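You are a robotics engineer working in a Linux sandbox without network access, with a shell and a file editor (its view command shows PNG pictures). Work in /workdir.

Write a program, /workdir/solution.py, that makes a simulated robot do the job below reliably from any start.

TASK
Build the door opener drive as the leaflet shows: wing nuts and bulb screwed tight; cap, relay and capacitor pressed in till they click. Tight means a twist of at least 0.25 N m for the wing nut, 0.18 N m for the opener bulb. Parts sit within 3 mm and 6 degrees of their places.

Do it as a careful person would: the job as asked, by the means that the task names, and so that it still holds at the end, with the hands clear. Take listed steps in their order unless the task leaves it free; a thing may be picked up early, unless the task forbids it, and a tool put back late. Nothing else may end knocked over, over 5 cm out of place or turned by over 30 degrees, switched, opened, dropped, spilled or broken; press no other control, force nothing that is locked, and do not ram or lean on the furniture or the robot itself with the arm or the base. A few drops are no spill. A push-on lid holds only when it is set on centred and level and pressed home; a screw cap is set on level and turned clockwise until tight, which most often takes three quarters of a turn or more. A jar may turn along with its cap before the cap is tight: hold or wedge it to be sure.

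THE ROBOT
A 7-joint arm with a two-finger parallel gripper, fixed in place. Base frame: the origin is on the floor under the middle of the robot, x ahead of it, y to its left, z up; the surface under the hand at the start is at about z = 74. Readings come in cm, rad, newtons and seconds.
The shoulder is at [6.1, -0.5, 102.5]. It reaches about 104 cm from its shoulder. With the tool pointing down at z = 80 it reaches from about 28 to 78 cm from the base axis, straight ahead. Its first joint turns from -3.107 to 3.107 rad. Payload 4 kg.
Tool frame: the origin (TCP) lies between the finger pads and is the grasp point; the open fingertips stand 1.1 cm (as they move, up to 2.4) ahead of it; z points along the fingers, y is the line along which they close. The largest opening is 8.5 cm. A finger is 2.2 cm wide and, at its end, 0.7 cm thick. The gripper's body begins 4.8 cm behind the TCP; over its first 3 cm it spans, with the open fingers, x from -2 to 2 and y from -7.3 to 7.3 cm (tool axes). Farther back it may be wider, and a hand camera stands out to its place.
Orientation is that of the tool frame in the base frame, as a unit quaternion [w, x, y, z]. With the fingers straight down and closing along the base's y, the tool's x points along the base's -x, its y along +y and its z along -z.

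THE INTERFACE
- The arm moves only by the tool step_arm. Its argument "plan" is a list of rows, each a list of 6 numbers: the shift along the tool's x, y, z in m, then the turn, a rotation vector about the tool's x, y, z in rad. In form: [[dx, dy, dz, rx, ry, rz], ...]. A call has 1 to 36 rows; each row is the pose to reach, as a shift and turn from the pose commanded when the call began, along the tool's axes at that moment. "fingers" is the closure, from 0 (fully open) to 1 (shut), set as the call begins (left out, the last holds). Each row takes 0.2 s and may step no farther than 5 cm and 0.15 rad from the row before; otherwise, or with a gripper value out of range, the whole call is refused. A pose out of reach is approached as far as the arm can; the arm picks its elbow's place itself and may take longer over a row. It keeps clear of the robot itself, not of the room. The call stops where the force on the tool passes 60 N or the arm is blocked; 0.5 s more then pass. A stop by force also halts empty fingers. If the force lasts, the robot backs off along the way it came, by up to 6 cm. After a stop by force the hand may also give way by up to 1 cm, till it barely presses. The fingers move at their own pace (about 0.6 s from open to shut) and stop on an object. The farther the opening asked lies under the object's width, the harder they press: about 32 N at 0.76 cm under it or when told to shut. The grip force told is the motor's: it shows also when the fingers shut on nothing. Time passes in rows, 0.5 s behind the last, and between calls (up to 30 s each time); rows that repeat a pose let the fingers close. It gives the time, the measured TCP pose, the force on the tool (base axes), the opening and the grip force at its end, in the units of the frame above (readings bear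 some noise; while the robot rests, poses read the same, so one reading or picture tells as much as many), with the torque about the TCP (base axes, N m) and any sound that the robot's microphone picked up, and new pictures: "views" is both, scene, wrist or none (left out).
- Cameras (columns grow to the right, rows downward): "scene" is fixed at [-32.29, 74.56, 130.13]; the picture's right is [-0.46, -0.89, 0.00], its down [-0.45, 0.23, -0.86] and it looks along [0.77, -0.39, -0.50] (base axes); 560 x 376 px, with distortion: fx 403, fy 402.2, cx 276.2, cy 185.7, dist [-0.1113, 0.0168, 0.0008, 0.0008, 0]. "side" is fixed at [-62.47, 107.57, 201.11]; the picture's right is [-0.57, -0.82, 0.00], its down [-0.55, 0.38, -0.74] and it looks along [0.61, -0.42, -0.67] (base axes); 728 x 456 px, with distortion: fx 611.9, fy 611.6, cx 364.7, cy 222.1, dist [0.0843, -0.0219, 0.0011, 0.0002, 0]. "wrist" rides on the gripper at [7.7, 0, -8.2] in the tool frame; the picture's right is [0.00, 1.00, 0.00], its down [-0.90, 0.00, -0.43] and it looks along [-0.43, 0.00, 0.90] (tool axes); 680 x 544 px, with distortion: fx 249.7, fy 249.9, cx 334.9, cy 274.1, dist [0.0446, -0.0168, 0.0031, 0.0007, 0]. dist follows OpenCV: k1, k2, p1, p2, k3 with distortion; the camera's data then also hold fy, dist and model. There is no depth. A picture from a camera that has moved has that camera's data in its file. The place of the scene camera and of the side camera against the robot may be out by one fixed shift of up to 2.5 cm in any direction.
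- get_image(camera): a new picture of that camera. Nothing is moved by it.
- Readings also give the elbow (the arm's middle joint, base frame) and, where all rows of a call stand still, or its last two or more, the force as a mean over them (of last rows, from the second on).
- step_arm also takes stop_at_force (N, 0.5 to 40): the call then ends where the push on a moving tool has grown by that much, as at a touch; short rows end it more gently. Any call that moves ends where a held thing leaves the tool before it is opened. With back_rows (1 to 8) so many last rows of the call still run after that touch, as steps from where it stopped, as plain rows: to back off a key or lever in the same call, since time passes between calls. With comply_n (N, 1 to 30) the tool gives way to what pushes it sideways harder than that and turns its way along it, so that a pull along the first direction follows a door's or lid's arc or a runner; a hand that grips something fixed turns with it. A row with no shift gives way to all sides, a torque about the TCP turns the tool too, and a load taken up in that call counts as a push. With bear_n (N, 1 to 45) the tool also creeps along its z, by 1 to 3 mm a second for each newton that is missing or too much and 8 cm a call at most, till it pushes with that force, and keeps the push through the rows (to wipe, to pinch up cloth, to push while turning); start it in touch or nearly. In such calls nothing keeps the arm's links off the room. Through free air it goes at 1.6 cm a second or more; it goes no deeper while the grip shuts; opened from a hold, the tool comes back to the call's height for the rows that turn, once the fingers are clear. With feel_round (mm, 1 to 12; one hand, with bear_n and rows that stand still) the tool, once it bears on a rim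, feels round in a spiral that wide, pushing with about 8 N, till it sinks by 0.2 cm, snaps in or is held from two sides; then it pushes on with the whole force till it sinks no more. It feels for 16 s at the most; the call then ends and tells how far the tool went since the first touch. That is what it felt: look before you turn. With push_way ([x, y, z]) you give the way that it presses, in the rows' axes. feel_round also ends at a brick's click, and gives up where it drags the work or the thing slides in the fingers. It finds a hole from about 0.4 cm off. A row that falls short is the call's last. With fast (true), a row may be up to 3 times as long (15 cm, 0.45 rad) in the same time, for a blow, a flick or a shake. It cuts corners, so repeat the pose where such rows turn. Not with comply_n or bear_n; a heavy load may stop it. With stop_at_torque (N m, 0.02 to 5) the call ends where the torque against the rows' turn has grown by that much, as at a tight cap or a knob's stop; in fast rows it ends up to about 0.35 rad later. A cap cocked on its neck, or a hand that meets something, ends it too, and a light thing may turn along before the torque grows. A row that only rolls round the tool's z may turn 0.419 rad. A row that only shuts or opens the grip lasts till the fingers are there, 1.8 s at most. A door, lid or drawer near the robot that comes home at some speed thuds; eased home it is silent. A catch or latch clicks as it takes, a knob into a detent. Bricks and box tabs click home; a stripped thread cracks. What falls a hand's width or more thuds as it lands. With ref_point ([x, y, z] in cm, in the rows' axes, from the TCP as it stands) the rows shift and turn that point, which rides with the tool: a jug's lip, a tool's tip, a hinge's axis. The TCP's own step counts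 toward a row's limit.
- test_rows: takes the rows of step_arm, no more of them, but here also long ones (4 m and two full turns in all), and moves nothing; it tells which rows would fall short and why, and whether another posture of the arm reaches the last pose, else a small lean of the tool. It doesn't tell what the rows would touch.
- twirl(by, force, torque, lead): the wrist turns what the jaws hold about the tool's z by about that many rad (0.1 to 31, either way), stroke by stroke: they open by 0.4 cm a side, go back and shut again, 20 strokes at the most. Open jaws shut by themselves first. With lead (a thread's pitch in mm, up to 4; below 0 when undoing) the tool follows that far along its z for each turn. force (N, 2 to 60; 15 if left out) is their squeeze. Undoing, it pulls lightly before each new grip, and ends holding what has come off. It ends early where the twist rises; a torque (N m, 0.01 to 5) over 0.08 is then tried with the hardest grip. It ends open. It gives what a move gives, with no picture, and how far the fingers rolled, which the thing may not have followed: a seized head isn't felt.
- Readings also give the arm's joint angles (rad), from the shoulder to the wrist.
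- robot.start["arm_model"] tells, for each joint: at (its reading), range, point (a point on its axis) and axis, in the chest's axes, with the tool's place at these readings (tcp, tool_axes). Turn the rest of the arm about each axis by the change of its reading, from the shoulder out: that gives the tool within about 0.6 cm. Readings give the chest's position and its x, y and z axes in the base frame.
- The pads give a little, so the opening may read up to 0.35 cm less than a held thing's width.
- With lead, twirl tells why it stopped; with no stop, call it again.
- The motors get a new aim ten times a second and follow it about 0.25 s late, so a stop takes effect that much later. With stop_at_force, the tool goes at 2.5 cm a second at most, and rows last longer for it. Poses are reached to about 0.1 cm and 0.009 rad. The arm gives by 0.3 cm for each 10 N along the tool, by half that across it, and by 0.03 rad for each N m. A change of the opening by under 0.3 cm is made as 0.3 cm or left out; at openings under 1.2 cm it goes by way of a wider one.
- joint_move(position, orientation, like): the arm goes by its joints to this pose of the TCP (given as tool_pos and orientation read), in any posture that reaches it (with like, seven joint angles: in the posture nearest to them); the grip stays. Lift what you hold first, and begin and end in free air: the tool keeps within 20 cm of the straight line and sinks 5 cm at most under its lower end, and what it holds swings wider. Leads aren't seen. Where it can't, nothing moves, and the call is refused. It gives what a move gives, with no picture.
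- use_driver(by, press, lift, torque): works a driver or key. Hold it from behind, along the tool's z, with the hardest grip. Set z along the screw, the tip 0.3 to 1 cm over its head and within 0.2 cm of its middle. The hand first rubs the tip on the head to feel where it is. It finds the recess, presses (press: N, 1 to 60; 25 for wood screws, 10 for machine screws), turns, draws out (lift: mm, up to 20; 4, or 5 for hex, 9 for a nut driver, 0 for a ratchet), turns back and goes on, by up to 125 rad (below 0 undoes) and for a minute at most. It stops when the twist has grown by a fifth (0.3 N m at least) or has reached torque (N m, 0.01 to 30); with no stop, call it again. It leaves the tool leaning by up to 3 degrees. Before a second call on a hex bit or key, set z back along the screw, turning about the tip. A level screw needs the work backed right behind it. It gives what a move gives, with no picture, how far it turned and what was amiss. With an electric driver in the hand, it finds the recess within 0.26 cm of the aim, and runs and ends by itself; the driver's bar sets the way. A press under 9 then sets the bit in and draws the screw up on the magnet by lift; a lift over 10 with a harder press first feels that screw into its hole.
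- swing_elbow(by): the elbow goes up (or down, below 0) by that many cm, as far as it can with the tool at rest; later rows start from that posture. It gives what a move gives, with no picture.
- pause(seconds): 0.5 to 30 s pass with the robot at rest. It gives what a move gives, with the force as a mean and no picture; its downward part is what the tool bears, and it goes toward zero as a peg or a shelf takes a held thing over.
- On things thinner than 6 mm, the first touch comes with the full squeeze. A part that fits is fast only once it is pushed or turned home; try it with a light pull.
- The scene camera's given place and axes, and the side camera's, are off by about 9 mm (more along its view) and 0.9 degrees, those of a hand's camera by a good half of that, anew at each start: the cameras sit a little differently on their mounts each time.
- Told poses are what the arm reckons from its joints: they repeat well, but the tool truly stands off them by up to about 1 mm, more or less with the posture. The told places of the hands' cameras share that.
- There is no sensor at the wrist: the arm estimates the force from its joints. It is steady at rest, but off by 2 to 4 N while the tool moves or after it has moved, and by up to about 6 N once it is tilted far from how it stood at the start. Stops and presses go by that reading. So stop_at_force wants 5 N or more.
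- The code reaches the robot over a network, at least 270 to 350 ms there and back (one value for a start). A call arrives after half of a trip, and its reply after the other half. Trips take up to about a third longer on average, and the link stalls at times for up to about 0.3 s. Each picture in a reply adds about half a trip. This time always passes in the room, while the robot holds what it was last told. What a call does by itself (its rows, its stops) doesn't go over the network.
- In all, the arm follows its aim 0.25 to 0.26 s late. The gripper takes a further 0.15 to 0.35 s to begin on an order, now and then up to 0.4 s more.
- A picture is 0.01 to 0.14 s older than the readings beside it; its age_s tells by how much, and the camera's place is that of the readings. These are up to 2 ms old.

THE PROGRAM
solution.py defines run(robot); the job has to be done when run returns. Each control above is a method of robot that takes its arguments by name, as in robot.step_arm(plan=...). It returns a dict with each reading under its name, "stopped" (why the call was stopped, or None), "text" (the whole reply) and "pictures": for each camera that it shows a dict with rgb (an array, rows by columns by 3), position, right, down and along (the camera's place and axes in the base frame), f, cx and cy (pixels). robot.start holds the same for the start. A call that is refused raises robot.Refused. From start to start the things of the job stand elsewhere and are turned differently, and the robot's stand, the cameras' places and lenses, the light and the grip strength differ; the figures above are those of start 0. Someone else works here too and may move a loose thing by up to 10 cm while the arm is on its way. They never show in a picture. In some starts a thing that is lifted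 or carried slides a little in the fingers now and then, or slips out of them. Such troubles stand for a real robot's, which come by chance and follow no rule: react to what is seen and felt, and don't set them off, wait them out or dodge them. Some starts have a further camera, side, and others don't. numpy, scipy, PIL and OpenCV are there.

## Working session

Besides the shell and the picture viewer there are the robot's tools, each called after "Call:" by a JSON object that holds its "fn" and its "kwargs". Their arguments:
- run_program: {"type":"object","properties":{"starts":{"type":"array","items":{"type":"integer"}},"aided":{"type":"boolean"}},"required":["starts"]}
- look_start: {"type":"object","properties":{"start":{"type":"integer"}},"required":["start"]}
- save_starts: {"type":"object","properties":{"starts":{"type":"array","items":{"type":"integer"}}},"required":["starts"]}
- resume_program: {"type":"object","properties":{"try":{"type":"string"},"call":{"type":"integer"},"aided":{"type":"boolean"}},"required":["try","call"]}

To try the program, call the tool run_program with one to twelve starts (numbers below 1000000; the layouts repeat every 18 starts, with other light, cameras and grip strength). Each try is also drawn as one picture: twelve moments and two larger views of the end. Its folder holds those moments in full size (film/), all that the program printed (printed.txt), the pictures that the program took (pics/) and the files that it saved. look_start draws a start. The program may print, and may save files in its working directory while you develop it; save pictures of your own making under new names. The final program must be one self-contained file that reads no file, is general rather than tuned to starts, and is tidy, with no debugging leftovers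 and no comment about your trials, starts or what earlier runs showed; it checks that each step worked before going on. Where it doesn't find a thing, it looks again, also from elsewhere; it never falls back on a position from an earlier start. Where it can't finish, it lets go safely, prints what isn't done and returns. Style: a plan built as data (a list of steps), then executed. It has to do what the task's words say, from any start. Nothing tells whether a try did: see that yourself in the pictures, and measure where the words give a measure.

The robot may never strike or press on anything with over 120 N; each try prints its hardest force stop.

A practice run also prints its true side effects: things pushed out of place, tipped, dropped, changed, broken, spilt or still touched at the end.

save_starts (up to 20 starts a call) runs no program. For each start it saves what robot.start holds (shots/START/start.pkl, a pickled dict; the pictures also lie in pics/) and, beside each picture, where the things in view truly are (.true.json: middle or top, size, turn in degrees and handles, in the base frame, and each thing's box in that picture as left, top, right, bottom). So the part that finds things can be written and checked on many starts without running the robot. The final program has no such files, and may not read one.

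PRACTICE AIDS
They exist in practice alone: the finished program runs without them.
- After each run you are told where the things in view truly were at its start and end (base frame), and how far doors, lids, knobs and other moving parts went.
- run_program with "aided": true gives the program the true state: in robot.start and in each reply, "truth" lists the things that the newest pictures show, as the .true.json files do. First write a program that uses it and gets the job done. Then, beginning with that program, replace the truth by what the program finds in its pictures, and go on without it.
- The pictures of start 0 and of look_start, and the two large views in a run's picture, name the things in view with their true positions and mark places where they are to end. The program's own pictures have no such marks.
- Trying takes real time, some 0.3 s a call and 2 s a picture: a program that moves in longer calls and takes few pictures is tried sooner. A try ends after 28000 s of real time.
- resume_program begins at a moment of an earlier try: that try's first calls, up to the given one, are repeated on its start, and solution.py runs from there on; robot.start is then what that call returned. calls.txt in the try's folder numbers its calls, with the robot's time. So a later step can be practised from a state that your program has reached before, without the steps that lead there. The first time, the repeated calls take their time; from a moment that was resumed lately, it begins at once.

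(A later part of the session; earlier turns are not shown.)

```bash
cd /workdir; python3 -c "
import json,pickle,numpy as np
for i in range(18):
    d=pickle.load(open(f'shots/{i}/start.pkl','rb'))
    T={}
    for c in ['side','scene','wrist']:
        for t in json.load(open(f'shots/{i}/pics/000_{c}.true.json'))['things']:
            T[(t['name'],tuple(t['centre']))]=t
    best=list(T.values())
    print(i,d['tool_pos'],d['orientation'],len(best), 'chest',d['chest position'])
    s=''
    for t in best:
        c=t['centre']
        s+=f\"{t['name'].split()[-1]}({c[0]:.0f},{c[1]:.0f},{c[2]:.1f},r{np.hypot(c[0],c[1]):.0f},y{t['yaw']:.0f}\"+(f\",t{t['tilt']}\" if t['tilt'] else '')+') '
    print('   ',s)
"
```

```text
0 [41.26, 20.24, 108.86] [0.0, -0.001, 1.0, 0.0] 15 chest [-0.0, 0.0, 102.49]
    bearing(27,35,75.0,r44,y139) bearing(30,54,75.0,r62,y-141) shaft(34,63,80.4,r71,y-45) gear(22,48,75.6,r53,y-57) spacer(26,57,74.6,r62,y-46) bridge(21,67,75.3,r70,y45) sprocket(86,24,74.8,r89,y173) board(76,39,74.8,r86,y48,t95) nut(74,10,75.0,r74,y-16) nut(62,6,75.0,r62,y-3) cap(56,14,74.8,r58,y127) capacitor(38,22,75.7,r44,y173,t90) relay(52,7,75.5,r53,y165) bulb(46,15,75.9,r49,y-107,t80) chassis(44,38,78.6,r58,y-45) 
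1 [24.8, -38.74, 108.25] [0.0, 0.0, 1.0, 0.0] 14 chest [0.02, -0.01, 102.48]
    bearing(74,6,75.0,r75,y109) bearing(66,2,75.0,r66,y13) shaft(80,-17,80.4,r82,y-135) gear(53,-4,75.6,r53,y-117) spacer(67,-7,74.6,r68,y91) bridge(84,-3,75.3,r85,y-45) sprocket(26,-34,74.8,r43,y76) board(34,-55,75.1,r65,y-59,t95) nut(20,-55,75.0,r59,y-113) nut(48,-57,75.0,r74,y-123) cap(38,-22,74.8,r44,y-101) capacitor(23,-62,75.7,r66,y-123,t90) relay(40,-64,75.5,r76,y94) bulb(35,-41,75.9,r54,y-155,t80) 
2 [44.2, -12.58, 108.74] [0.0, 0.0, 1.0, 0.0] 15 chest [-0.01, 0.0, 102.47]
    bearing(68,-3,75.0,r68,y120) bearing(42,-11,75.0,r43,y-161) shaft(73,-17,80.4,r75,y-135) gear(69,9,75.6,r69,y-48) spacer(49,-4,74.6,r49,y-37) bridge(77,-3,75.3,r77,y-45) sprocket(40,-74,74.8,r84,y39) board(37,-55,75.8,r66,y-143,t62) nut(29,-27,75.0,r39,y18) nut(48,-47,75.0,r67,y-137) cap(34,-47,74.8,r58,y94) capacitor(23,-38,75.7,r45,y-166,t90) relay(8,-55,75.5,r56,y-89) bulb(11,-36,75.9,r37,y149,t80) chassis(48,-27,78.6,r55,y-135) 
3 [22.49, 40.1, 105.71] [0.0, -0.001, 1.0, 0.0] 15 chest [0.01, -0.01, 102.49]
    bearing(11,46,75.0,r48,y59) bearing(35,25,75.0,r43,y42) shaft(38,59,80.4,r70,y-45) gear(10,66,75.6,r67,y-68) spacer(29,33,74.6,r44,y0) bridge(25,63,75.3,r68,y50) sprocket(63,-1,74.8,r63,y-121) board(76,-9,74.8,r77,y-123,t95) nut(62,13,75.0,r63,y38) nut(74,9,75.0,r75,y-179) cap(78,25,74.8,r82,y-11) capacitor(82,37,75.7,r90,y87,t90) relay(76,2,75.5,r76,y-168) bulb(43,16,75.9,r46,y132,t80) chassis(48,34,78.6,r59,y-45) 
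4 [45.16, 8.88, 110.13] [0.001, -0.001, 1.0, 0.0] 14 chest [-0.01, -0.0, 102.51]
    bearing(22,37,75.0,r43,y-20) bearing(7,70,75.0,r70,y34) shaft(31,66,80.4,r73,y-45) gear(13,55,75.6,r57,y-14) spacer(46,59,74.6,r74,y-84) bridge(17,70,75.3,r72,y45) sprocket(57,28,74.8,r64,y-139) board(64,7,74.8,r64,y-54,t95) nut(52,5,75.0,r52,y49) nut(59,20,75.0,r63,y137) cap(41,17,74.8,r45,y87) capacitor(74,13,75.7,r75,y-14,t90) relay(68,17,75.5,r70,y-135) bulb(51,14,75.9,r53,y-62,t80) 
5 [42.24, 6.38, 108.01] [-0.001, -0.002, 1.0, -0.001] 14 chest [-0.01, 0.0, 102.49]
    bearing(23,43,75.0,r49,y102) bearing(43,60,75.0,r74,y-41) shaft(38,59,80.4,r70,y-45) gear(29,52,75.6,r59,y19) spacer(13,63,74.6,r65,y59) bridge(24,63,75.3,r68,y45) sprocket(64,40,74.8,r75,y45) board(73,10,74.8,r74,y-6,t95) nut(49,9,75.0,r50,y137) nut(38,19,75.0,r42,y130) cap(57,-3,74.8,r57,y69) capacitor(62,4,75.7,r62,y-97,t90) relay(79,-2,75.5,r79,y-159) bulb(85,27,75.9,r89,y171,t80) 
6 [17.07, 42.69, 100.23] [0.0, -0.001, 1.0, 0.0] 15 chest [-0.0, 0.01, 102.47]
    bearing(20,52,75.0,r56,y19) bearing(23,58,75.0,r63,y-53) shaft(31,66,80.4,r73,y-45) gear(47,56,75.6,r73,y68) spacer(29,59,74.6,r65,y-38) bridge(17,70,75.3,r72,y45) sprocket(60,46,74.8,r76,y107) board(78,10,74.8,r78,y-169,t95) nut(82,38,75.0,r90,y-94) nut(57,18,75.0,r60,y-153) cap(74,0,74.8,r74,y-36) capacitor(42,18,75.7,r46,y-159,t90) relay(66,37,75.5,r76,y103) bulb(61,6,75.9,r61,y-132,t80) chassis(41,41,78.6,r58,y-45) 
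7 [24.48, 38.92, 101.8] [0.0, 0.0, 1.0, 0.0] 15 chest [-0.01, -0.0, 102.47]
    bearing(34,28,75.0,r44,y-98) bearing(33,20,75.0,r39,y-141) shaft(31,66,80.4,r73,y-45) gear(17,42,75.6,r45,y-76) spacer(30,73,74.6,r79,y133) bridge(17,70,75.3,r72,y45) sprocket(43,17,74.8,r46,y86) board(57,23,74.8,r62,y110,t95) nut(72,31,75.0,r79,y56) nut(48,8,75.0,r48,y168) cap(64,17,74.8,r66,y54) capacitor(54,3,75.7,r54,y-85,t90) relay(60,11,75.5,r61,y167) bulb(83,35,75.9,r90,y-127,t80) chassis(41,41,78.6,r58,y-45) 
8 [24.02, 39.22, 103.89] [0.0, 0.0, 1.0, 0.0] 16 chest [-0.01, -0.01, 102.48]
    bearing(33,72,75.0,r79,y180) bearing(36,20,75.0,r41,y-16) shaft(31,59,80.4,r67,y-45) gear(13,38,75.6,r40,y-90) spacer(15,51,74.6,r54,y9) bridge(17,63,75.3,r66,y45) sprocket(67,-12,74.8,r68,y-152) board(62,4,74.8,r62,y-58,t95) nut(77,30,75.0,r82,y-103) nut(71,1,75.0,r71,y-135) cap(64,14,74.8,r66,y-137) capacitor(58,19,75.7,r61,y34,t90) relay(65,30,75.5,r71,y-143) bulb(43,9,75.9,r44,y142,t80) chassis(41,34,78.6,r53,y-45) leaflet(59,58,87.3,r83,y-39) 
9 [53.49, 9.49, 100.21] [0.0, 0.0, 1.0, 0.0] 14 chest [-0.03, 0.01, 102.48]
    bearing(17,82,75.0,r84,y160) bearing(3,54,75.0,r54,y108) shaft(24,66,80.4,r70,y-45) gear(11,50,75.6,r51,y-64) spacer(19,36,74.6,r41,y137) bridge(10,70,75.3,r71,y52) sprocket(52,23,74.8,r56,y-141) board(81,36,74.8,r89,y79,t95) nut(59,-2,75.0,r59,y9) nut(44,15,75.0,r47,y135) cap(71,9,74.8,r72,y132) capacitor(44,6,75.7,r44,y-44,t90) relay(28,26,75.5,r38,y86) bulb(46,50,75.9,r68,y-177,t80) 
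10 [19.65, 41.61, 108.11] [0.0, -0.001, 1.0, 0.001] 15 chest [0.0, 0.0, 102.49]
    bearing(17,61,75.0,r63,y29) bearing(8,63,75.0,r63,y162) shaft(31,66,80.4,r73,y-45) gear(34,78,75.6,r85,y-94) spacer(14,56,74.6,r58,y121) bridge(17,70,75.3,r72,y45) sprocket(55,48,74.8,r73,y-162) board(75,17,78.1,r77,y114,t2) nut(63,37,75.0,r73,y-51) nut(59,5,75.0,r59,y-161) cap(56,28,74.8,r63,y142) capacitor(39,19,75.7,r44,y45,t90) relay(69,10,75.5,r70,y-67) bulb(72,34,75.9,r80,y86,t80) chassis(41,41,78.6,r58,y-45) 
11 [35.8, 28.59, 107.22] [-0.001, -0.002, 1.0, 0.0] 15 chest [0.01, -0.01, 102.48]
    bearing(10,42,75.0,r43,y28) bearing(18,72,75.0,r75,y-76) shaft(34,63,80.4,r71,y-45) gear(18,52,75.6,r55,y-8) spacer(26,32,74.6,r42,y143) bridge(21,67,75.3,r70,y45) sprocket(59,6,74.8,r60,y66) board(68,15,74.8,r70,y-60,t95) nut(61,21,75.0,r65,y-124) nut(46,12,75.0,r47,y122) cap(68,-1,74.8,r68,y-9) capacitor(55,13,75.7,r57,y39,t90) relay(87,26,75.5,r91,y-127) bulb(74,27,75.9,r79,y108,t80) chassis(44,38,78.6,r58,y-45) 
12 [44.73, 10.81, 110.07] [0.001, 0.0, 1.0, 0.001] 15 chest [-0.01, 0.01, 102.47]
    bearing(39,61,75.0,r72,y-174) bearing(24,57,75.0,r62,y-178) shaft(31,59,80.4,r67,y-45) gear(28,23,75.6,r37,y-85) spacer(5,48,74.6,r48,y-64) bridge(17,63,75.3,r66,y45) sprocket(53,46,74.8,r71,y-171) board(62,28,74.9,r68,y46,t101) nut(58,12,75.0,r59,y135) nut(68,6,75.0,r69,y-48) cap(82,1,74.8,r82,y-69) capacitor(79,15,75.7,r81,y-6,t90) relay(43,8,75.5,r44,y-10) bulb(54,3,75.9,r54,y48,t80) chassis(41,34,78.6,r53,y-45) 
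13 [45.94, 2.22, 107.49] [0.0, 0.0, 1.0, 0.0] 14 chest [-0.02, 0.0, 102.48]
    bearing(27,78,75.0,r83,y62) bearing(18,34,75.0,r38,y-172) shaft(24,66,80.4,r70,y-45) gear(-0,46,75.6,r46,y111) spacer(11,42,74.6,r44,y-90) bridge(10,70,75.3,r71,y45) sprocket(54,16,74.8,r57,y-53) board(71,7,74.8,r71,y-32,t95) nut(63,19,75.0,r66,y-54) nut(48,12,75.0,r50,y164) cap(22,30,74.8,r37,y-105) capacitor(53,6,75.7,r54,y-138,t90) relay(49,1,75.5,r49,y-52) bulb(68,30,75.9,r74,y8,t80) 
14 [28.16, 36.35, 105.71] [0.0, 0.0, 1.0, 0.0] 15 chest [0.0, -0.01, 102.49]
    bearing(35,20,75.0,r41,y-66) bearing(25,44,75.0,r51,y-108) shaft(38,59,80.4,r70,y-45) gear(33,52,75.6,r61,y125) spacer(38,66,74.6,r77,y121) bridge(24,63,75.3,r68,y45) sprocket(38,14,74.8,r41,y159) board(81,19,74.9,r83,y-62,t90) nut(72,-5,75.0,r72,y31) nut(64,16,75.0,r66,y-46) cap(48,13,74.8,r49,y149) capacitor(65,9,75.7,r66,y-124,t90) relay(73,11,75.5,r74,y170) bulb(87,1,75.9,r87,y104,t80) chassis(48,34,78.6,r59,y-45) 
15 [0.9, 45.51, 107.8] [0.0, 0.001, 1.0, -0.001] 14 chest [0.01, -0.0, 102.47]
    bearing(26,36,75.0,r44,y-32) bearing(13,49,75.0,r51,y-82) shaft(27,70,80.4,r75,y-45) gear(10,58,75.6,r59,y-8) spacer(3,64,74.6,r64,y151) bridge(14,74,75.3,r75,y45) sprocket(60,43,74.8,r73,y-29) board(73,27,75.1,r78,y31,t96) nut(40,22,75.0,r46,y75) nut(46,24,75.0,r52,y-42) cap(60,7,74.8,r61,y179) capacitor(59,15,75.7,r61,y138,t90) relay(41,16,75.5,r44,y-30) bulb(42,60,75.9,r73,y97,t80) 
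16 [27.25, 37.04, 106.06] [0.0, 0.0, 1.0, 0.0] 16 chest [0.0, -0.01, 102.48]
    bearing(14,47,75.0,r49,y129) bearing(-0,53,75.0,r53,y160) shaft(27,63,80.4,r68,y-45) gear(20,30,75.6,r36,y-53) spacer(21,50,74.6,r54,y11) bridge(14,67,75.3,r68,y45) sprocket(68,9,74.8,r69,y-131) board(54,40,75.2,r67,y-28,t82) nut(51,8,75.0,r52,y-133) nut(36,17,75.0,r40,y68) cap(58,18,74.8,r61,y53) capacitor(56,28,75.7,r63,y37,t90) relay(57,-0,75.5,r57,y9) bulb(48,16,75.9,r50,y138,t80) chassis(38,38,78.6,r53,y-45) leaflet(56,63,87.3,r84,y-42) 
17 [45.71, 4.73, 105.22] [0.0, -0.001, 1.0, 0.0] 14 chest [0.0, -0.01, 102.47]
    bearing(17,58,75.0,r60,y-169) bearing(25,57,75.0,r62,y-62) shaft(31,66,80.4,r73,y-45) gear(39,78,75.6,r87,y-162) spacer(6,66,74.6,r67,y-171) bridge(17,70,75.3,r72,y45) sprocket(59,-1,74.8,r59,y-130) board(65,14,74.8,r67,y45,t95) nut(60,47,75.0,r76,y-83) nut(36,25,75.0,r44,y82) cap(44,19,74.8,r48,y179) capacitor(76,36,75.7,r84,y-56,t90) relay(46,14,75.5,r47,y-162) bulb(72,8,75.9,r72,y-165,t80) 
```

Call:
{"fn": "look_start", "kwargs": {"start": 8}}

```text
clock: 0.0
tool_pos: [24.02, 39.22, 103.89]
orientation: [0.0, 0.0, 1.0, 0.0]
contact_force: [0.0, 0.0, 0.0]
torque: [0.0, 0.0, 0.0]
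width: 8.52
finger_force: 0.2
joint angles: [1.119, 0.307, -0.023, 1.513, 0.007, 1.321, 1.998]
elbow: [11.99, 11.19, 142.58]
chest position: [-0.01, -0.01, 102.48]
chest axes: [[1.0, 0.0, 0.0], [0.0, 1.0, 0.0], [0.0, 0.0, 1.0]]
pictures: runs/002_start8/pics/000_scene.png, runs/002_start8/pics/000_wrist.png, runs/002_start8/pics/000_side.png
```

```bash
cd /workdir; grep -o '{"name": "[^"]*leaflet[^}]*}' shots/*/pics/*.true.json; grep -oh '"name": "[^"]*"' shots/*/pics/*.true.json | sort | uniq -c; grep -oh '"[a-z_]*":' shots/*/pics/*.true.json | sort | uniq -c; for i in 0 1 2 3 4 5 6 7 8 9; do cat shots/$i/pics/000_wrist.json; echo; done
```

```text
shots/16/pics/000_scene.true.json:{"name": "leaflet", "centre": [56.1, 62.7, 87.3], "size": [42.0, 19.3, 26.5], "yaw": -42.0, "tilt": 0, "foot_top_z": [74.0, 100.5], "box": [336, 58, 497, 211]}
shots/16/pics/000_side.true.json:{"name": "leaflet", "centre": [56.1, 62.7, 87.3], "size": [42.0, 19.3, 26.5], "yaw": -42.0, "tilt": 0, "foot_top_z": [74.0, 100.5], "box": [107, 58, 314, 263]}
shots/16/pics/000_wrist.true.json:{"name": "leaflet", "centre": [56.1, 62.7, 87.3], "size": [42.0, 19.3, 26.5], "yaw": -42.0, "tilt": 0, "foot_top_z": [74.0, 100.5], "box": [353, 251, 714, 563]}
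shots/8/pics/000_scene.true.json:{"name": "leaflet", "centre": [58.9, 58.2, 87.3], "size": [42.0, 19.3, 26.5], "yaw": -39.0, "tilt": 0, "foot_top_z": [74.0, 100.5], "box": [352, 65, 484, 206]}
shots/8/pics/000_side.true.json:{"name": "leaflet", "centre": [58.9, 58.2, 87.3], "size": [42.0, 19.3, 26.5], "yaw": -39.0, "tilt": 0, "foot_top_z": [74.0, 100.5], "box": [366, 54, 513, 234]}
shots/8/pics/000_wrist.true.json:{"name": "leaflet", "centre": [58.9, 58.2, 87.3], "size": [42.0, 19.3, 26.5], "yaw": -39.0, "tilt": 0, "foot_top_z": [74.0, 100.5], "box": [328, 286, 715, 585]}
     54 "name": "bearing bridge"
     54 "name": "chain sprocket"
     54 "name": "control board"
     54 "name": "drive shaft"
    108 "name": "flanged bearing"
      6 "name": "leaflet"
     54 "name": "motor capacitor"
     54 "name": "motor relay"
     54 "name": "nylon gear"
     54 "name": "opener bulb"
     33 "name": "opener chassis"
     54 "name": "shaft cap"
     54 "name": "shaft spacer"
    108 "name": "wing nut"
    738 "box":
    795 "centre":
    795 "foot_top_z":
    795 "name":
    795 "size":
     54 "things":
    795 "tilt":
     54 "time_s":
    795 "yaw":
{"position": [33.55, 20.28, 116.99], "right": [-0.0006, 1.0, -0.0005], "down": [0.9036, 0.0008, 0.4283], "along": [0.4283, -0.0002, -0.9036], "f": 249.7, "cx": 334.9, "cy": 274.1, "fy": 249.9, "dist": [0.0446, -0.0168, 0.0031, 0.0007, 0], "model": "radial", "age_s": 0.025}
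{"position": [17.04, -38.74, 116.36], "right": [0.0009, 1.0, -0.0001], "down": [0.9027, -0.0008, 0.4304], "along": [0.4303, -0.0005, -0.9027], "f": 249.7, "cx": 334.9, "cy": 274.1, "fy": 249.9, "dist": [0.0446, -0.0168, 0.0031, 0.0007, 0], "model": "radial", "age_s": 0.043}
{"position": [36.55, -12.64, 116.85], "right": [0.0, 1.0, 0.0003], "down": [0.9025, -0.0001, 0.4305], "along": [0.4305, 0.0002, -0.9025], "f": 249.7, "cx": 334.9, "cy": 274.1, "fy": 249.9, "dist": [0.0446, -0.0168, 0.0031, 0.0007, 0], "model": "radial", "age_s": 0.038}
{"position": [14.85, 40.04, 113.82], "right": [-0.0013, 1.0, -0.0018], "down": [0.9029, 0.0019, 0.4299], "along": [0.4299, -0.0011, -0.9029], "f": 249.7, "cx": 334.9, "cy": 274.1, "fy": 249.9, "dist": [0.0446, -0.0168, 0.0031, 0.0007, 0], "model": "radial", "age_s": 0.016}
{"position": [37.47, 8.95, 118.22], "right": [-0.0006, 1.0, 0.001], "down": [0.9018, 0.0002, 0.4323], "along": [0.4323, 0.0012, -0.9018], "f": 249.7, "cx": 334.9, "cy": 274.1, "fy": 249.9, "dist": [0.0446, -0.0168, 0.0031, 0.0007, 0], "model": "radial", "age_s": 0.127}
{"position": [34.63, 6.35, 116.16], "right": [-0.0039, 1.0, -0.0016], "down": [0.9031, 0.0042, 0.4295], "along": [0.4295, 0.0002, -0.9031], "f": 249.7, "cx": 334.9, "cy": 274.1, "fy": 249.9, "dist": [0.0446, -0.0168, 0.0031, 0.0007, 0], "model": "radial", "age_s": 0.019}
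{"position": [9.37, 42.66, 108.35], "right": [-0.0016, 1.0, 0.0021], "down": [0.9031, 0.0005, 0.4294], "along": [0.4294, 0.0025, -0.9031], "f": 249.7, "cx": 334.9, "cy": 274.1, "fy": 249.9, "dist": [0.0446, -0.0168, 0.0031, 0.0007, 0], "model": "radial", "age_s": 0.046}
{"position": [16.74, 38.97, 109.9], "right": [0.0001, 1.0, 0.001], "down": [0.9032, -0.0006, 0.4292], "along": [0.4292, 0.0009, -0.9032], "f": 249.7, "cx": 334.9, "cy": 274.1, "fy": 249.9, "dist": [0.0446, -0.0168, 0.0031, 0.0007, 0], "model": "radial", "age_s": 0.031}
{"position": [16.3, 39.19, 112.01], "right": [0.0016, 1.0, -0.0004], "down": [0.9029, -0.0014, 0.4299], "along": [0.4299, -0.0011, -0.9029], "f": 249.7, "cx": 334.9, "cy": 274.1, "fy": 249.9, "dist": [0.0446, -0.0168, 0.0031, 0.0007, 0], "model": "radial", "age_s": 0.033}
{"position": [45.86, 9.53, 108.32], "right": [0.0003, 1.0, 0.0009], "down": [0.9028, -0.0006, 0.4302], "along": [0.4302, 0.0007, -0.9028], "f": 249.7, "cx": 334.9, "cy": 274.1, "fy": 249.9, "dist": [0.0446, -0.0168, 0.0031, 0.0007, 0], "model": "radial", "age_s": 0.029}
```

View /workdir/runs/002_start8/pics/000_scene.png

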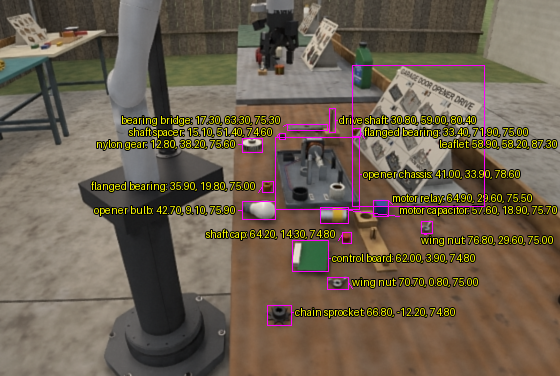

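```bash
mkdir -p /workdir/dev; cd /workdir; cat > dev/lib0.py <<'EOF'
import numpy as np, pickle, os, sys
from scipy.spatial.transform import Rotation as Rot

def quat_R(q):
    return Rot.from_quat([q[1],q[2],q[3],q[0]]).as_matrix()
def R_quat(R):
    q=Rot.from_matrix(R).as_quat(); return [float(q[3]),float(q[0]),float(q[1]),float(q[2])]
def Rz(a): return Rot.from_rotvec([0,0,a]).as_matrix()
def Ry(a): return Rot.from_rotvec([0,a,0]).as_matrix()
def Rx(a): return Rot.from_rotvec([a,0,0]).as_matrix()
DOWN=np.diag([-1.,1,-1])
def down(yaw,lean=0.0):
    """camera on the side opposite to yaw; lean>0 points fingers toward yaw"""
    return Rz(yaw)@Ry(-lean)@DOWN
class Arm:
    def __init__(s,robot):
        s.r=robot; s.last=robot.start; s.sync()
    def sync(s):
        s.p=np.array(s.last['tool_pos'],float); s.R=quat_R(s.last['orientation'])
    def rows(s,p,R,step=4.0,turn=0.12):
        d=s.R.T@(np.array(p)-s.p); w=Rot.from_matrix(s.R.T@R).as_rotvec()
        n=int(max(1,np.ceil(np.linalg.norm(d)/step),np.ceil(np.linalg.norm(w)/turn)))
        return d,w,n
    def go(s,p,R=None,step=4.0,turn=0.12,**kw):
        R=s.R if R is None else R
        p=np.array(p,float)
        while True:
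            d,w,n=s.rows(p,R,step,turn)
            m=min(n,36)
            plan=[[*(d*k/n/100),*(w*k/n)] for k in range(1,m+1)]
            s.last=s.r.step_arm(plan=[[float(x) for x in r] for r in plan],**kw)
            s.p=s.p+s.R@d*m/n; s.R=s.R@Rot.from_rotvec(w*m/n).as_matrix()
            if s.last['stopped']:
                print('STOP',s.last['text']); s.sync(); return s.last
            if m==n: return s.last
    def pic(s,name=None,cam='wrist'):
        r=s.r.get_image(camera=cam)
        return r
EOF
cat dev/lib0.py > solution.py; cat >> solution.py <<'EOF'
def run(robot):
    print(os.getcwd(), sys.version, os.listdir('.'), os.path.exists('/workdir/dev/lib0.py'), dir(robot))
    a=Arm(robot)
    print(robot.start.keys(), robot.start.get('truth'))
    yaw=np.radians(-39)
    ex=np.array([np.cos(yaw),np.sin(yaw),0]); ey=np.array([-np.sin(yaw),np.cos(yaw),0]); ez=np.array([0,0,1.])
    c=np.array([58.9,58.2,87.3])
    t=np.radians(33)
    up=ez*np.cos(t)+ey*np.sin(t); n=-ey*np.cos(t)+ez*np.sin(t)
    R=down(yaw+np.pi/2,np.radians(25))
    cam=R@np.array([7.7,0,-8.2])
    r=a.go(a.p+[0,0,2],R)
    print(r['text'])
    print(robot.test_rows(plan=[[0,0,-0.1,0,0,0],[0,0,1.0,0,0,0]]))
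    for u,v,d in [(0,4,26),(-12,10,18),(0,10,18),(12,10,18),(12,1,18),(0,1,18),(-12,1,18),(-12,-5,18),(0,-5,18),(12,-5,18)]:
        p=c+ex*u+up*v+n*d-cam
        r=a.go(p,R,views='wrist')
        print(p,r['tool_pos'],r['joint angles'],r['contact_force'],r['clock'])
        if r['stopped']: break
    print(r['text'])
    print(r.get('truth'))
EOF
```

```text
(no output)
```

Call:
{"fn": "run_program", "kwargs": {"starts": [8], "aided": true}}

```text
start 8: the program ran to its end; ended at 24 s after 12 calls; force stops 0; side effects: none; picture: runs/003_start8/film.png
truly, at the start (base frame, cm): flanged bearing middle [33.4, 71.9, 75.0], turned 180.0 degrees; flanged bearing middle [35.9, 19.8, 75.0], turned -16.0 degrees; drive shaft middle [30.8, 59.0, 80.4], turned -45.0 degrees; nylon gear middle [12.8, 38.2, 75.6], turned -90.0 degrees; shaft spacer middle [15.1, 51.4, 74.6], turned 9.0 degrees; bearing bridge middle [17.3, 63.3, 75.3], turned 45.0 degrees; chain sprocket middle [66.8, -12.2, 74.8], turned -152.0 degrees; control board middle [62.0, 3.9, 74.8], turned -58.0 degrees; wing nut middle [76.8, 29.6, 75.0], turned -103.0 degrees; wing nut middle [70.7, 0.8, 75.0], turned -135.0 degrees; shaft cap middle [64.2, 14.3, 74.8], turned -137.0 degrees; motor capacitor middle [57.6, 18.9, 75.7], turned 34.0 degrees; motor relay middle [64.9, 29.6, 75.5], turned -143.0 degrees; opener bulb middle [42.7, 9.1, 75.9], turned 142.0 degrees; opener chassis middle [41.0, 33.9, 78.6], turned -45.0 degrees; leaflet middle [58.9, 58.2, 87.3], turned -39.0 degrees
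truly, at the end (base frame, cm): flanged bearing middle [33.4, 71.9, 75.0], turned 180.0 degrees; flanged bearing middle [35.9, 19.8, 75.0], turned -16.0 degrees; drive shaft middle [30.8, 59.0, 80.4], turned -45.0 degrees; nylon gear middle [12.8, 38.2, 75.6], turned -90.0 degrees; shaft spacer middle [15.1, 51.4, 74.6], turned 9.0 degrees; bearing bridge middle [17.3, 63.3, 75.3], turned 45.0 degrees; chain sprocket middle [66.8, -12.2, 74.8], turned -152.0 degrees; control board middle [62.0, 3.9, 74.8], turned -58.0 degrees; wing nut middle [76.8, 29.6, 75.0], turned -103.0 degrees; wing nut middle [70.7, 0.8, 75.0], turned -135.0 degrees; shaft cap middle [64.2, 14.3, 74.8], turned -137.0 degrees; motor capacitor middle [57.6, 18.9, 75.7], turned 34.0 degrees; motor relay middle [64.9, 29.6, 75.5], turned -143.0 degrees; opener bulb middle [42.7, 9.1, 75.9], turned 142.0 degrees; leaflet middle [58.9, 58.2, 87.3], turned -39.0 degrees; opener chassis middle [41.0, 33.9, 78.6], turned -45.0 degrees
ntact_force: [-0.3, -2.3, 1.9]
torque: [0.21, 0.2, -0.04]
width: 8.52
finger_force: 0.0
joint angles: [0.218, 1.424, -1.747, 1.189, 1.723, 1.408, 2.608]
elbow: [46.81, 7.81, 109.31]
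joints allow a turn about the tool's z of: [5.76, -0.349]
chest position: [-0.01, -0.01, 102.48]
chest axes: [[1.0, -0.0001, 0.0], [0.0001, 1.0, 0.0], [0.0, 0.0, 1.0]]
[{'name': 'flanged bearing', 'centre': [33.4, 71.9, 75.0], 'size': [2.8, 2.8, 2.1], 'yaw': 180.0, 'tilt': 0, 'foot_top_z': [74.0, 76.1]}, {'name': 'flanged bearing', 'centre': [35.9, 19.8, 75.0], 'size': [2.8, 2.8, 2.1], 'yaw': -16.0, 'tilt': 0, 'foot_top_z': [74.0, 76.1]}, {'name': 'drive shaft', 'centre': [30.8, 59.0, 80.4], 'size': [1.3, 1.3, 11.9], 'yaw': -45.0, 'tilt': 0, 'foot_top_z': [74.5, 86.4]}, {'name': 'nylon gear', 'centre': [12.8, 38.2, 75.6], 'size': [6.4, 6.2, 3.2], 'yaw': -90.0, 'tilt': 0, 'foot_top_z': [74.0, 77.2]}, {'name': 'shaft spacer', 'centre': [15.1, 51.4, 74.6], 'size': [2.2, 2.2, 1.2], 'yaw': 9.0, 'tilt': 0, 'foot_top_z': [74.0, 75.2]}, {'name': 'bearing bridge', 'centre': [17.3, 63.3, 75.3], 'size': [14.6, 3.6, 0.8], 'yaw': 45.0, 'tilt': 0, 'foot_top_z': [74.9, 75.7]}, {'name': 'chain sprocket', 'centre': [66.8, -12.2, 74.8], 'size': [4.0, 4.0, 1.6], 'yaw': -152.0, 'tilt': 0, 'foot_top_z': [74.0, 75.6]}, {'name': 'control board', 'centre': [62.0, 3.9, 74.8], 'size': [9.0, 1.9, 7.0], 'yaw': -58.0, 'tilt': 95, 'foot_top_z': [73.2, 76.5]}, {'name': 'wing nut', 'centre': [76.8, 29.6, 75.0], 'size': [3.8, 1.8, 2.0], 'yaw': -103.0, 'tilt': 0, 'foot_top_z': [74.0, 76.0]}, {'name': 'wing nut', 'centre': [70.7, 0.8, 75.0], 'size': [3.8, 1.8, 2.0], 'yaw': -135.0, 'tilt': 0, 'foot_top_z': [74.0, 76.0]}, {'name': 'shaft cap', 'centre': [64.2, 14.3, 74.8], 'size': [1.8, 1.8, 1.6], 'yaw': -137.0, 'tilt': 0, 'foot_top_z': [74.0, 75.6]}, {'name': 'motor capacitor', 'centre': [57.6, 18.9, 75.7], 'size': [3.4, 3.4, 6.2], 'yaw': 34.0, 'tilt': 90, 'foot_top_z': [74.0, 77.4]}, {'name': 'motor relay',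 'centre': [64.9, 29.6, 75.5], 'size': [2.8, 2.8, 3.0], 'yaw': -143.0, 'tilt': 0, 'foot_top_z': [74.0, 77.0]}, {'name': 'opener bulb', 'centre': [42.7, 9.1, 75.9], 'size': [4.6, 4.6, 8.4], 'yaw': 142.0, 'tilt': 80, 'foot_top_z': [72.5, 79.3]}, {'name': 'leaflet', 'centre': [58.9, 58.2, 87.3], 'size': [42.0, 19.3, 26.5], 'yaw': -39.0, 'tilt': 0, 'foot_top_z': [74.0, 100.5]}, {'name': 'opener chassis', 'centre': [41.0, 33.9, 78.6], 'size': [33.0, 19.0, 9.3], 'yaw': -45.0, 'tilt': 0, 'foot_top_z': [74.0, 83.3]}]
```

```bash
cd /workdir; ls -R runs/003_start8; cut -c1-600 runs/003_start8/printed.txt; cat runs/003_start8/calls.txt | cut -c1-200
```

```text
runs/003_start8:
calls.txt
film
film.png
pics
printed.txt
solution.py

runs/003_start8/film:
00_0s.png
01_0s.png
02_6s.png
03_6s.png
04_6s.png
05_13s.png
06_13s.png
07_19s.png
08_19s.png
09_19s.png
10_24s.png
11_24s.png

runs/003_start8/pics:
000_scene.json
000_scene.png
000_side.json
000_side.png
000_wrist.json
000_wrist.png
003_wrist.json
003_wrist.png
005_wrist.json
005_wrist.png
006_wrist.json
006_wrist.png
007_wrist.json
007_wrist.png
009_wrist.json
009_wrist.png
010_wrist.json
010_wrist.png
011_wrist.json
011_wrist.png
013_wrist.json
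013_wrist.png
014_wrist.json
014_wrist.png
015_wrist.json
015_wrist.png
/workdir/runs/003_start8 3.13.15 (main, Aug  5 2026, 12:25:43) [GCC 15.3.0] ['.link', 'solution.py', 'printed.txt', 'pics'] True ['Refused', '__class__', '__delattr__', '__dict__', '__dir__', '__doc__', '__eq__', '__firstlineno__', '__format__', '__ge__', '__getattr__', '__getattribute__', '__getstate__', '__gt__', '__hash__', '__init__', '__init_subclass__', '__le__', '__lt__', '__module__', '__ne__', '__new__', '__reduce__', '__reduce_ex__', '__repr__', '__setattr__', '__sizeof__', '__static_attributes__', '__str__', '__subclasshook__', '__weakref__', '_answer', '_n', 'start']
dict_keys(['stopped', 'text', 'clock', 'tool_pos', 'orientation', 'contact_force', 'torque', 'width', 'finger_force', 'joint angles', 'elbow', 'chest position', 'chest axes', 'truth', 'pictures', 'arm_model']) [{'name': 'flanged bearing', 'centre': [33.4, 71.9, 75.0], 'size': [2.8, 2.8, 2.1], 'yaw': 180.0, 'tilt': 0, 'foot_top_z': [74.0, 76.1]}, {'name': 'flanged bearing', 'centre': [35.9, 19.8, 75.0], 'size': [2.8, 2.8, 2.1], 'yaw': -16.0, 'tilt': 0, 'foot_top_z': [74.0, 76.1]}, {'name': 'drive shaft', 'centre': [30.8, 59.0, 80.4], 'size': [1.3, 1.3, 11.9], 'yaw': -45.0, 'tilt': 0, 'foot_top_
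clock: 2.5
tool_pos: [24.05, 39.21, 105.82]
orientation: [0.195, -0.418, 0.883, 0.092]
contact_force: [-2.1, -3.7, 1.3]
torque: [0.42, -0.14, -0.07]
width: 8.52
finger_force: 0.0
joint angles: [1.091, 0.031, -0.159, 1.885, 0.215, 0.827, 2.665]
elbow: [7.09, 0.9, 144.49]
joints allow a turn about the tool's z of: [5.76, -0.349]
chest position: [-0.01, -0.01, 102.48]
chest axes: [[1.0, 0.0, 0.0], [0.0, 1.0, 0.0], [0.0, 0.0, 1.0]]
{'stopped': None, 'text': 'would fall short: row 2 (row 2: joint 4 at its end (1 is at the shoulder); short by 22.4 cm and 0.0 rad; no clear posture reaches the last pose from here)', 'would fall short': 'row 2 (row 2: joint 4 at its end (1 is at the shoulder); short by 22.4 cm and 0.0 rad; no clear posture reaches the last pose from here)', 'truth': [{'name': 'flanged bearing', 'centre': [33.4, 71.9, 75.0], 'size': [2.8, 2.8, 2.1], 'yaw': 180.0, 'tilt': 0, 'foot_top_z': [74.0, 76.1]}, {'name': 'flanged bearing', 'centre': [35.9, 19.8, 75.0], 'size': [2.8, 2.8, 2.1], 'yaw': -16.0, 'tilt': 0, '
[ 53.12105222  51.06359382 100.63773394] [53.09, 51.1, 100.69] [0.565, 0.717, -0.511, 1.119, 0.407, 0.953, 2.976] [-1.9, -2.9, 0.6] 6.0
[ 50.0741553   66.36917823 101.31264507] [49.99, 66.37, 101.37] [0.923, 1.035, -0.443, 0.407, 0.473, 1.307, 2.934] [-0.6, -3.4, 2.0] 8.0
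[ 59.39990684  58.81733354 101.31264507] [59.33, 58.86, 101.3] [0.702, 1.044, -0.656, 0.443, 0.597, 1.297, 3.06] [0.2, -2.6, 2.0] 10.4
[ 68.72565838  51.26548884 101.31264507] [64.54, 54.55, 101.27] [0.585, 1.236, -1.775, 0.351, 1.669, 1.52, 3.079] [-0.8, -3.6, 1.5] 13.5
[65.64088632 47.45611261 93.76460996] [61.43, 50.72, 93.67] [0.318, 1.356, -1.775, 0.96, 1.686, 1.456, 2.737] [0.9, -2.7, 0.9] 15.3
[56.31513479 55.0079573  93.76460996] [52.2, 58.26, 93.69] [0.489, 1.335, -1.735, 1.007, 1.721, 1.48, 2.52] [0.7, -2.7, 2.3] 17.0
[46.98938325 62.55980199 93.76460996] [42.93, 65.92, 93.7] [0.714, 1.319, -1.688, 0.923, 1.747, 1.499, 2.386] [0.6, -2.2, 1.8] 18.6
[44.93286855 60.02021783 88.73258655] [40.78, 63.36, 88.61] [0.628, 1.382, -1.665, 1.171, 1.785, 1.464, 2.22] [-2.0, -1.4, 2.3] 20.1
[54.25862008 52.46837314 88.73258655] [50.1, 55.78, 88.64] [0.4, 1.398, -1.705, 1.237, 1.754, 1.435, 2.377] [-0.8, -2.8, 1.9] 21.9
[63.58437162 44.91652845 88.73258655] [59.44, 48.24, 88.65] [0.218, 1.424, -1.747, 1.189, 1.723, 1.408, 2.608] [-0.3, -2.3, 1.9] 23.6
clock: 23.6
tool_pos: [59.44, 48.24, 88.65]
orientation: [0.197, -0.419, 0.881, 0.093]
contact_force: [-0.3, -2.3, 1.9]
torque: [0.21, 0.2, -0.04]
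width: 8.52
finger_force: 0.0
joint angles: [0.218, 1.424, -1.747, 1.189, 1.723, 1.408, 2.608]
elbow: [46.81, 7.81, 109.31]
joints allow a turn about the tool's z of: [5.76, -0.349]
chest position: [-0.01, -0.01, 102.48]
chest axes: [[1.0, -0.0001, 0.0], [0.0001, 1.0, 0.0], [0.0, 0.0, 1.0]]
[{'name': 'flanged bearing', 'centre': [33.4, 71.9, 75.0], 'size': [2.8, 2.8, 2.1], 'yaw': 180.0, 'tilt': 0, 'foot_top_z': [74.0, 76.1]}, {'name': 'flanged bearing', 'centre': [35.9, 19.8, 75.0], 'size': [2.8, 2.8, 2.1], 'yaw': -16.0, 'tilt': 0, 'foot_top_z': [74.0, 76.1]}, {'name': 'drive shaft', 'centre': [30.8, 59.0, 80.4], 'size': [1.3, 1.3, 11.9], 'yaw': -45.0, 'tilt': 0, 'foot_top_z': [74.5, 86.4]}, {'name': 'nylon gear', 'centre': [12.8, 38.2, 75.6], 'size': [6.4, 6.2, 3.2], 'yaw': -90.0, 'tilt': 0, 'foot_top_z': [74.0, 77.2]}, {'name': 'shaft spacer', 'centre': [15.1, 51.4, 74.6], 'siz
1 2.5 s step_arm
2 2.8 s test_rows
3 6.0 s step_arm
4 8.0 s step_arm
5 10.4 s step_arm
6 13.5 s step_arm
7 15.3 s step_arm
8 17.0 s step_arm
9 18.6 s step_arm
10 20.1 s step_arm
11 21.9 s step_arm
12 23.6 s step_arm
```

```bash
cd /workdir; python3 -c "
from PIL import Image
n=['003','005','006','007','009','010','011','013','014','015']
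ims=[Image.open(f'runs/003_start8/pics/{i}_wrist.png').rotate(180) for i in n]
w,h=ims[0].size
M=Image.new('RGB',(w*3,h*2))
for k,i in enumerate([0,1,2,3,5,8]): M.paste(ims[i],((k%3)*w,(k//3)*h))
M.save('pics/a.png')
"
```

```text
(no output)
```

View /workdir/pics/a.png

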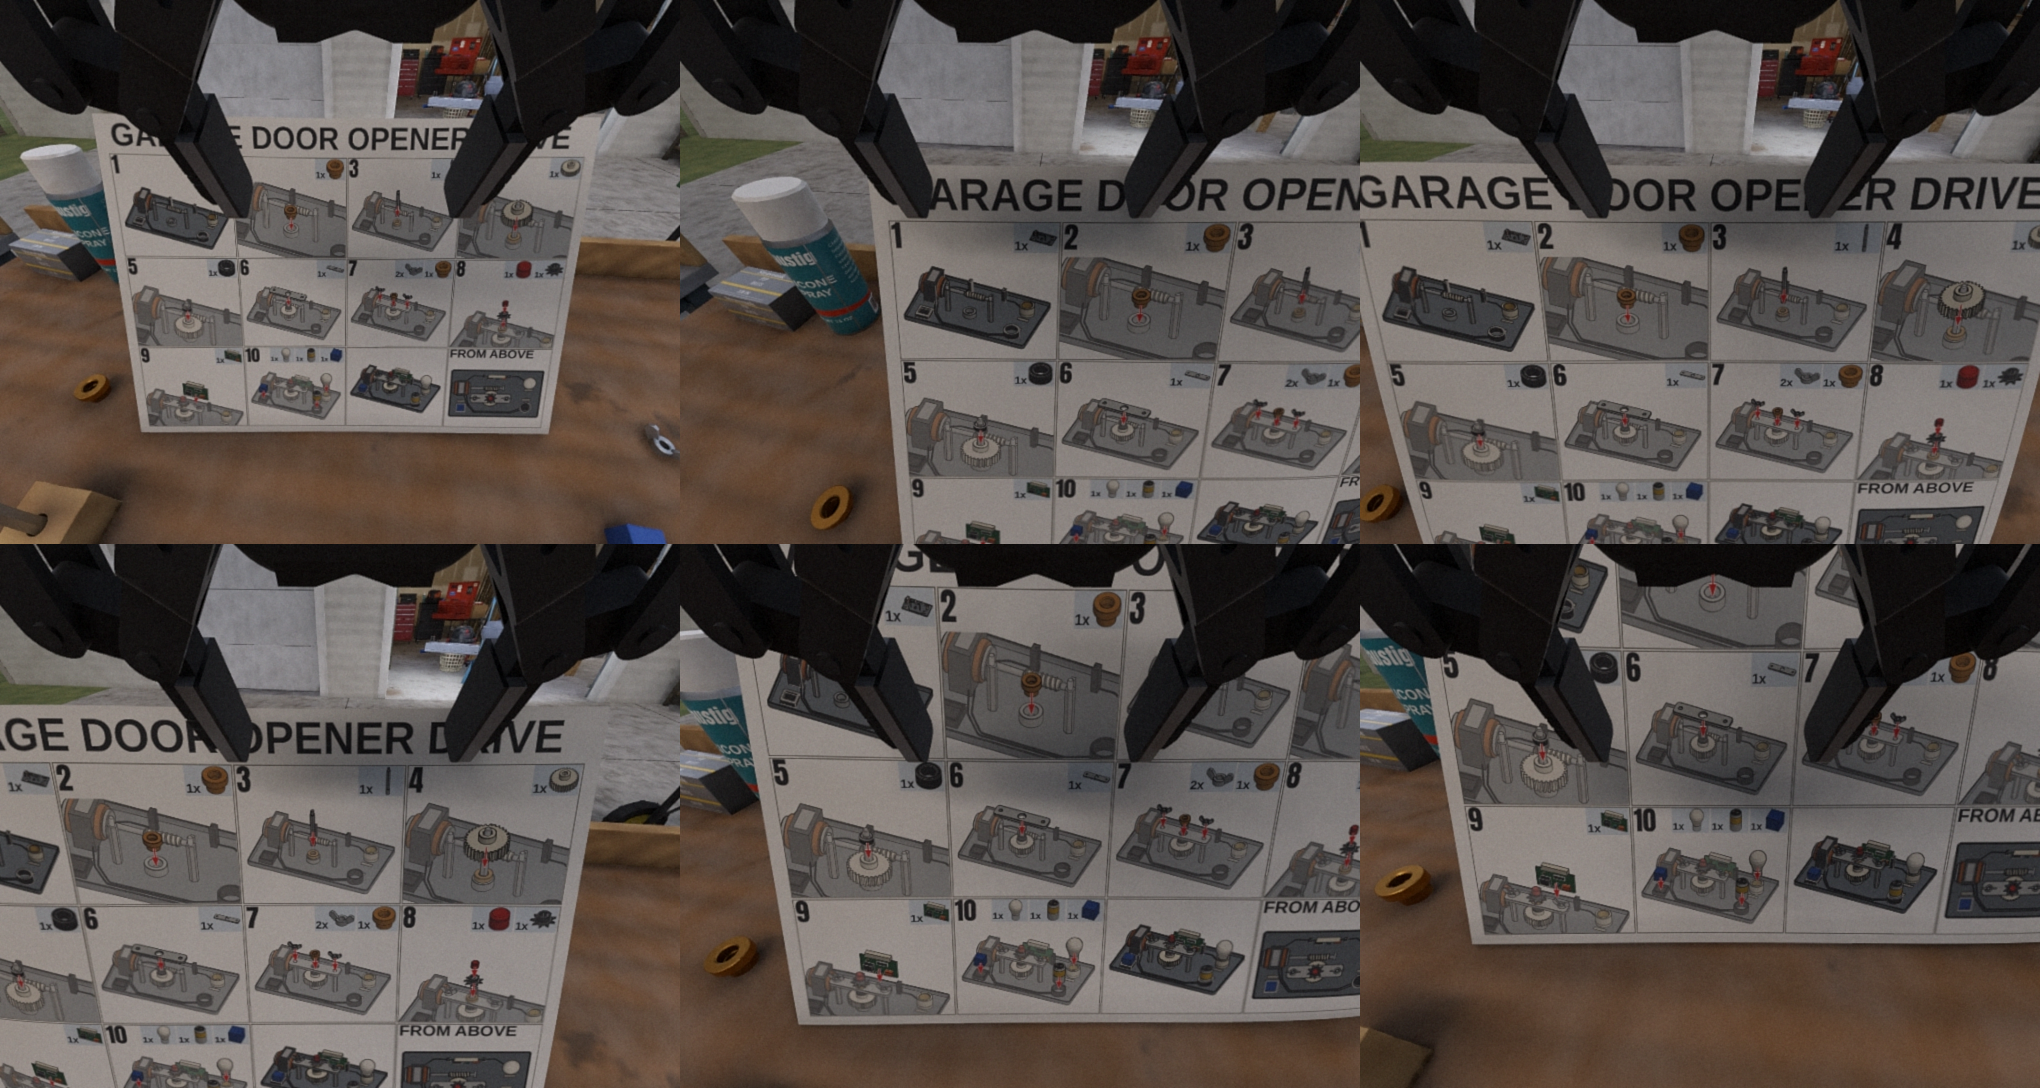

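```bash
cd /workdir; python3 -c "
from PIL import Image, ImageOps
def L(i): return Image.open(f'runs/003_start8/pics/{i}_wrist.png').rotate(180)
a=L('010').crop((100,210,680,490)).resize((1740,840),Image.LANCZOS)
b=L('015').crop((0,250,580,420)).resize((1740,510),Image.LANCZOS)
M=Image.new('RGB',(1740,1350)); M.paste(ImageOps.autocontrast(a),(0,0)); M.paste(ImageOps.autocontrast(b),(0,840))
M.save('pics/a.png')
"
```

```text
(no output)
```

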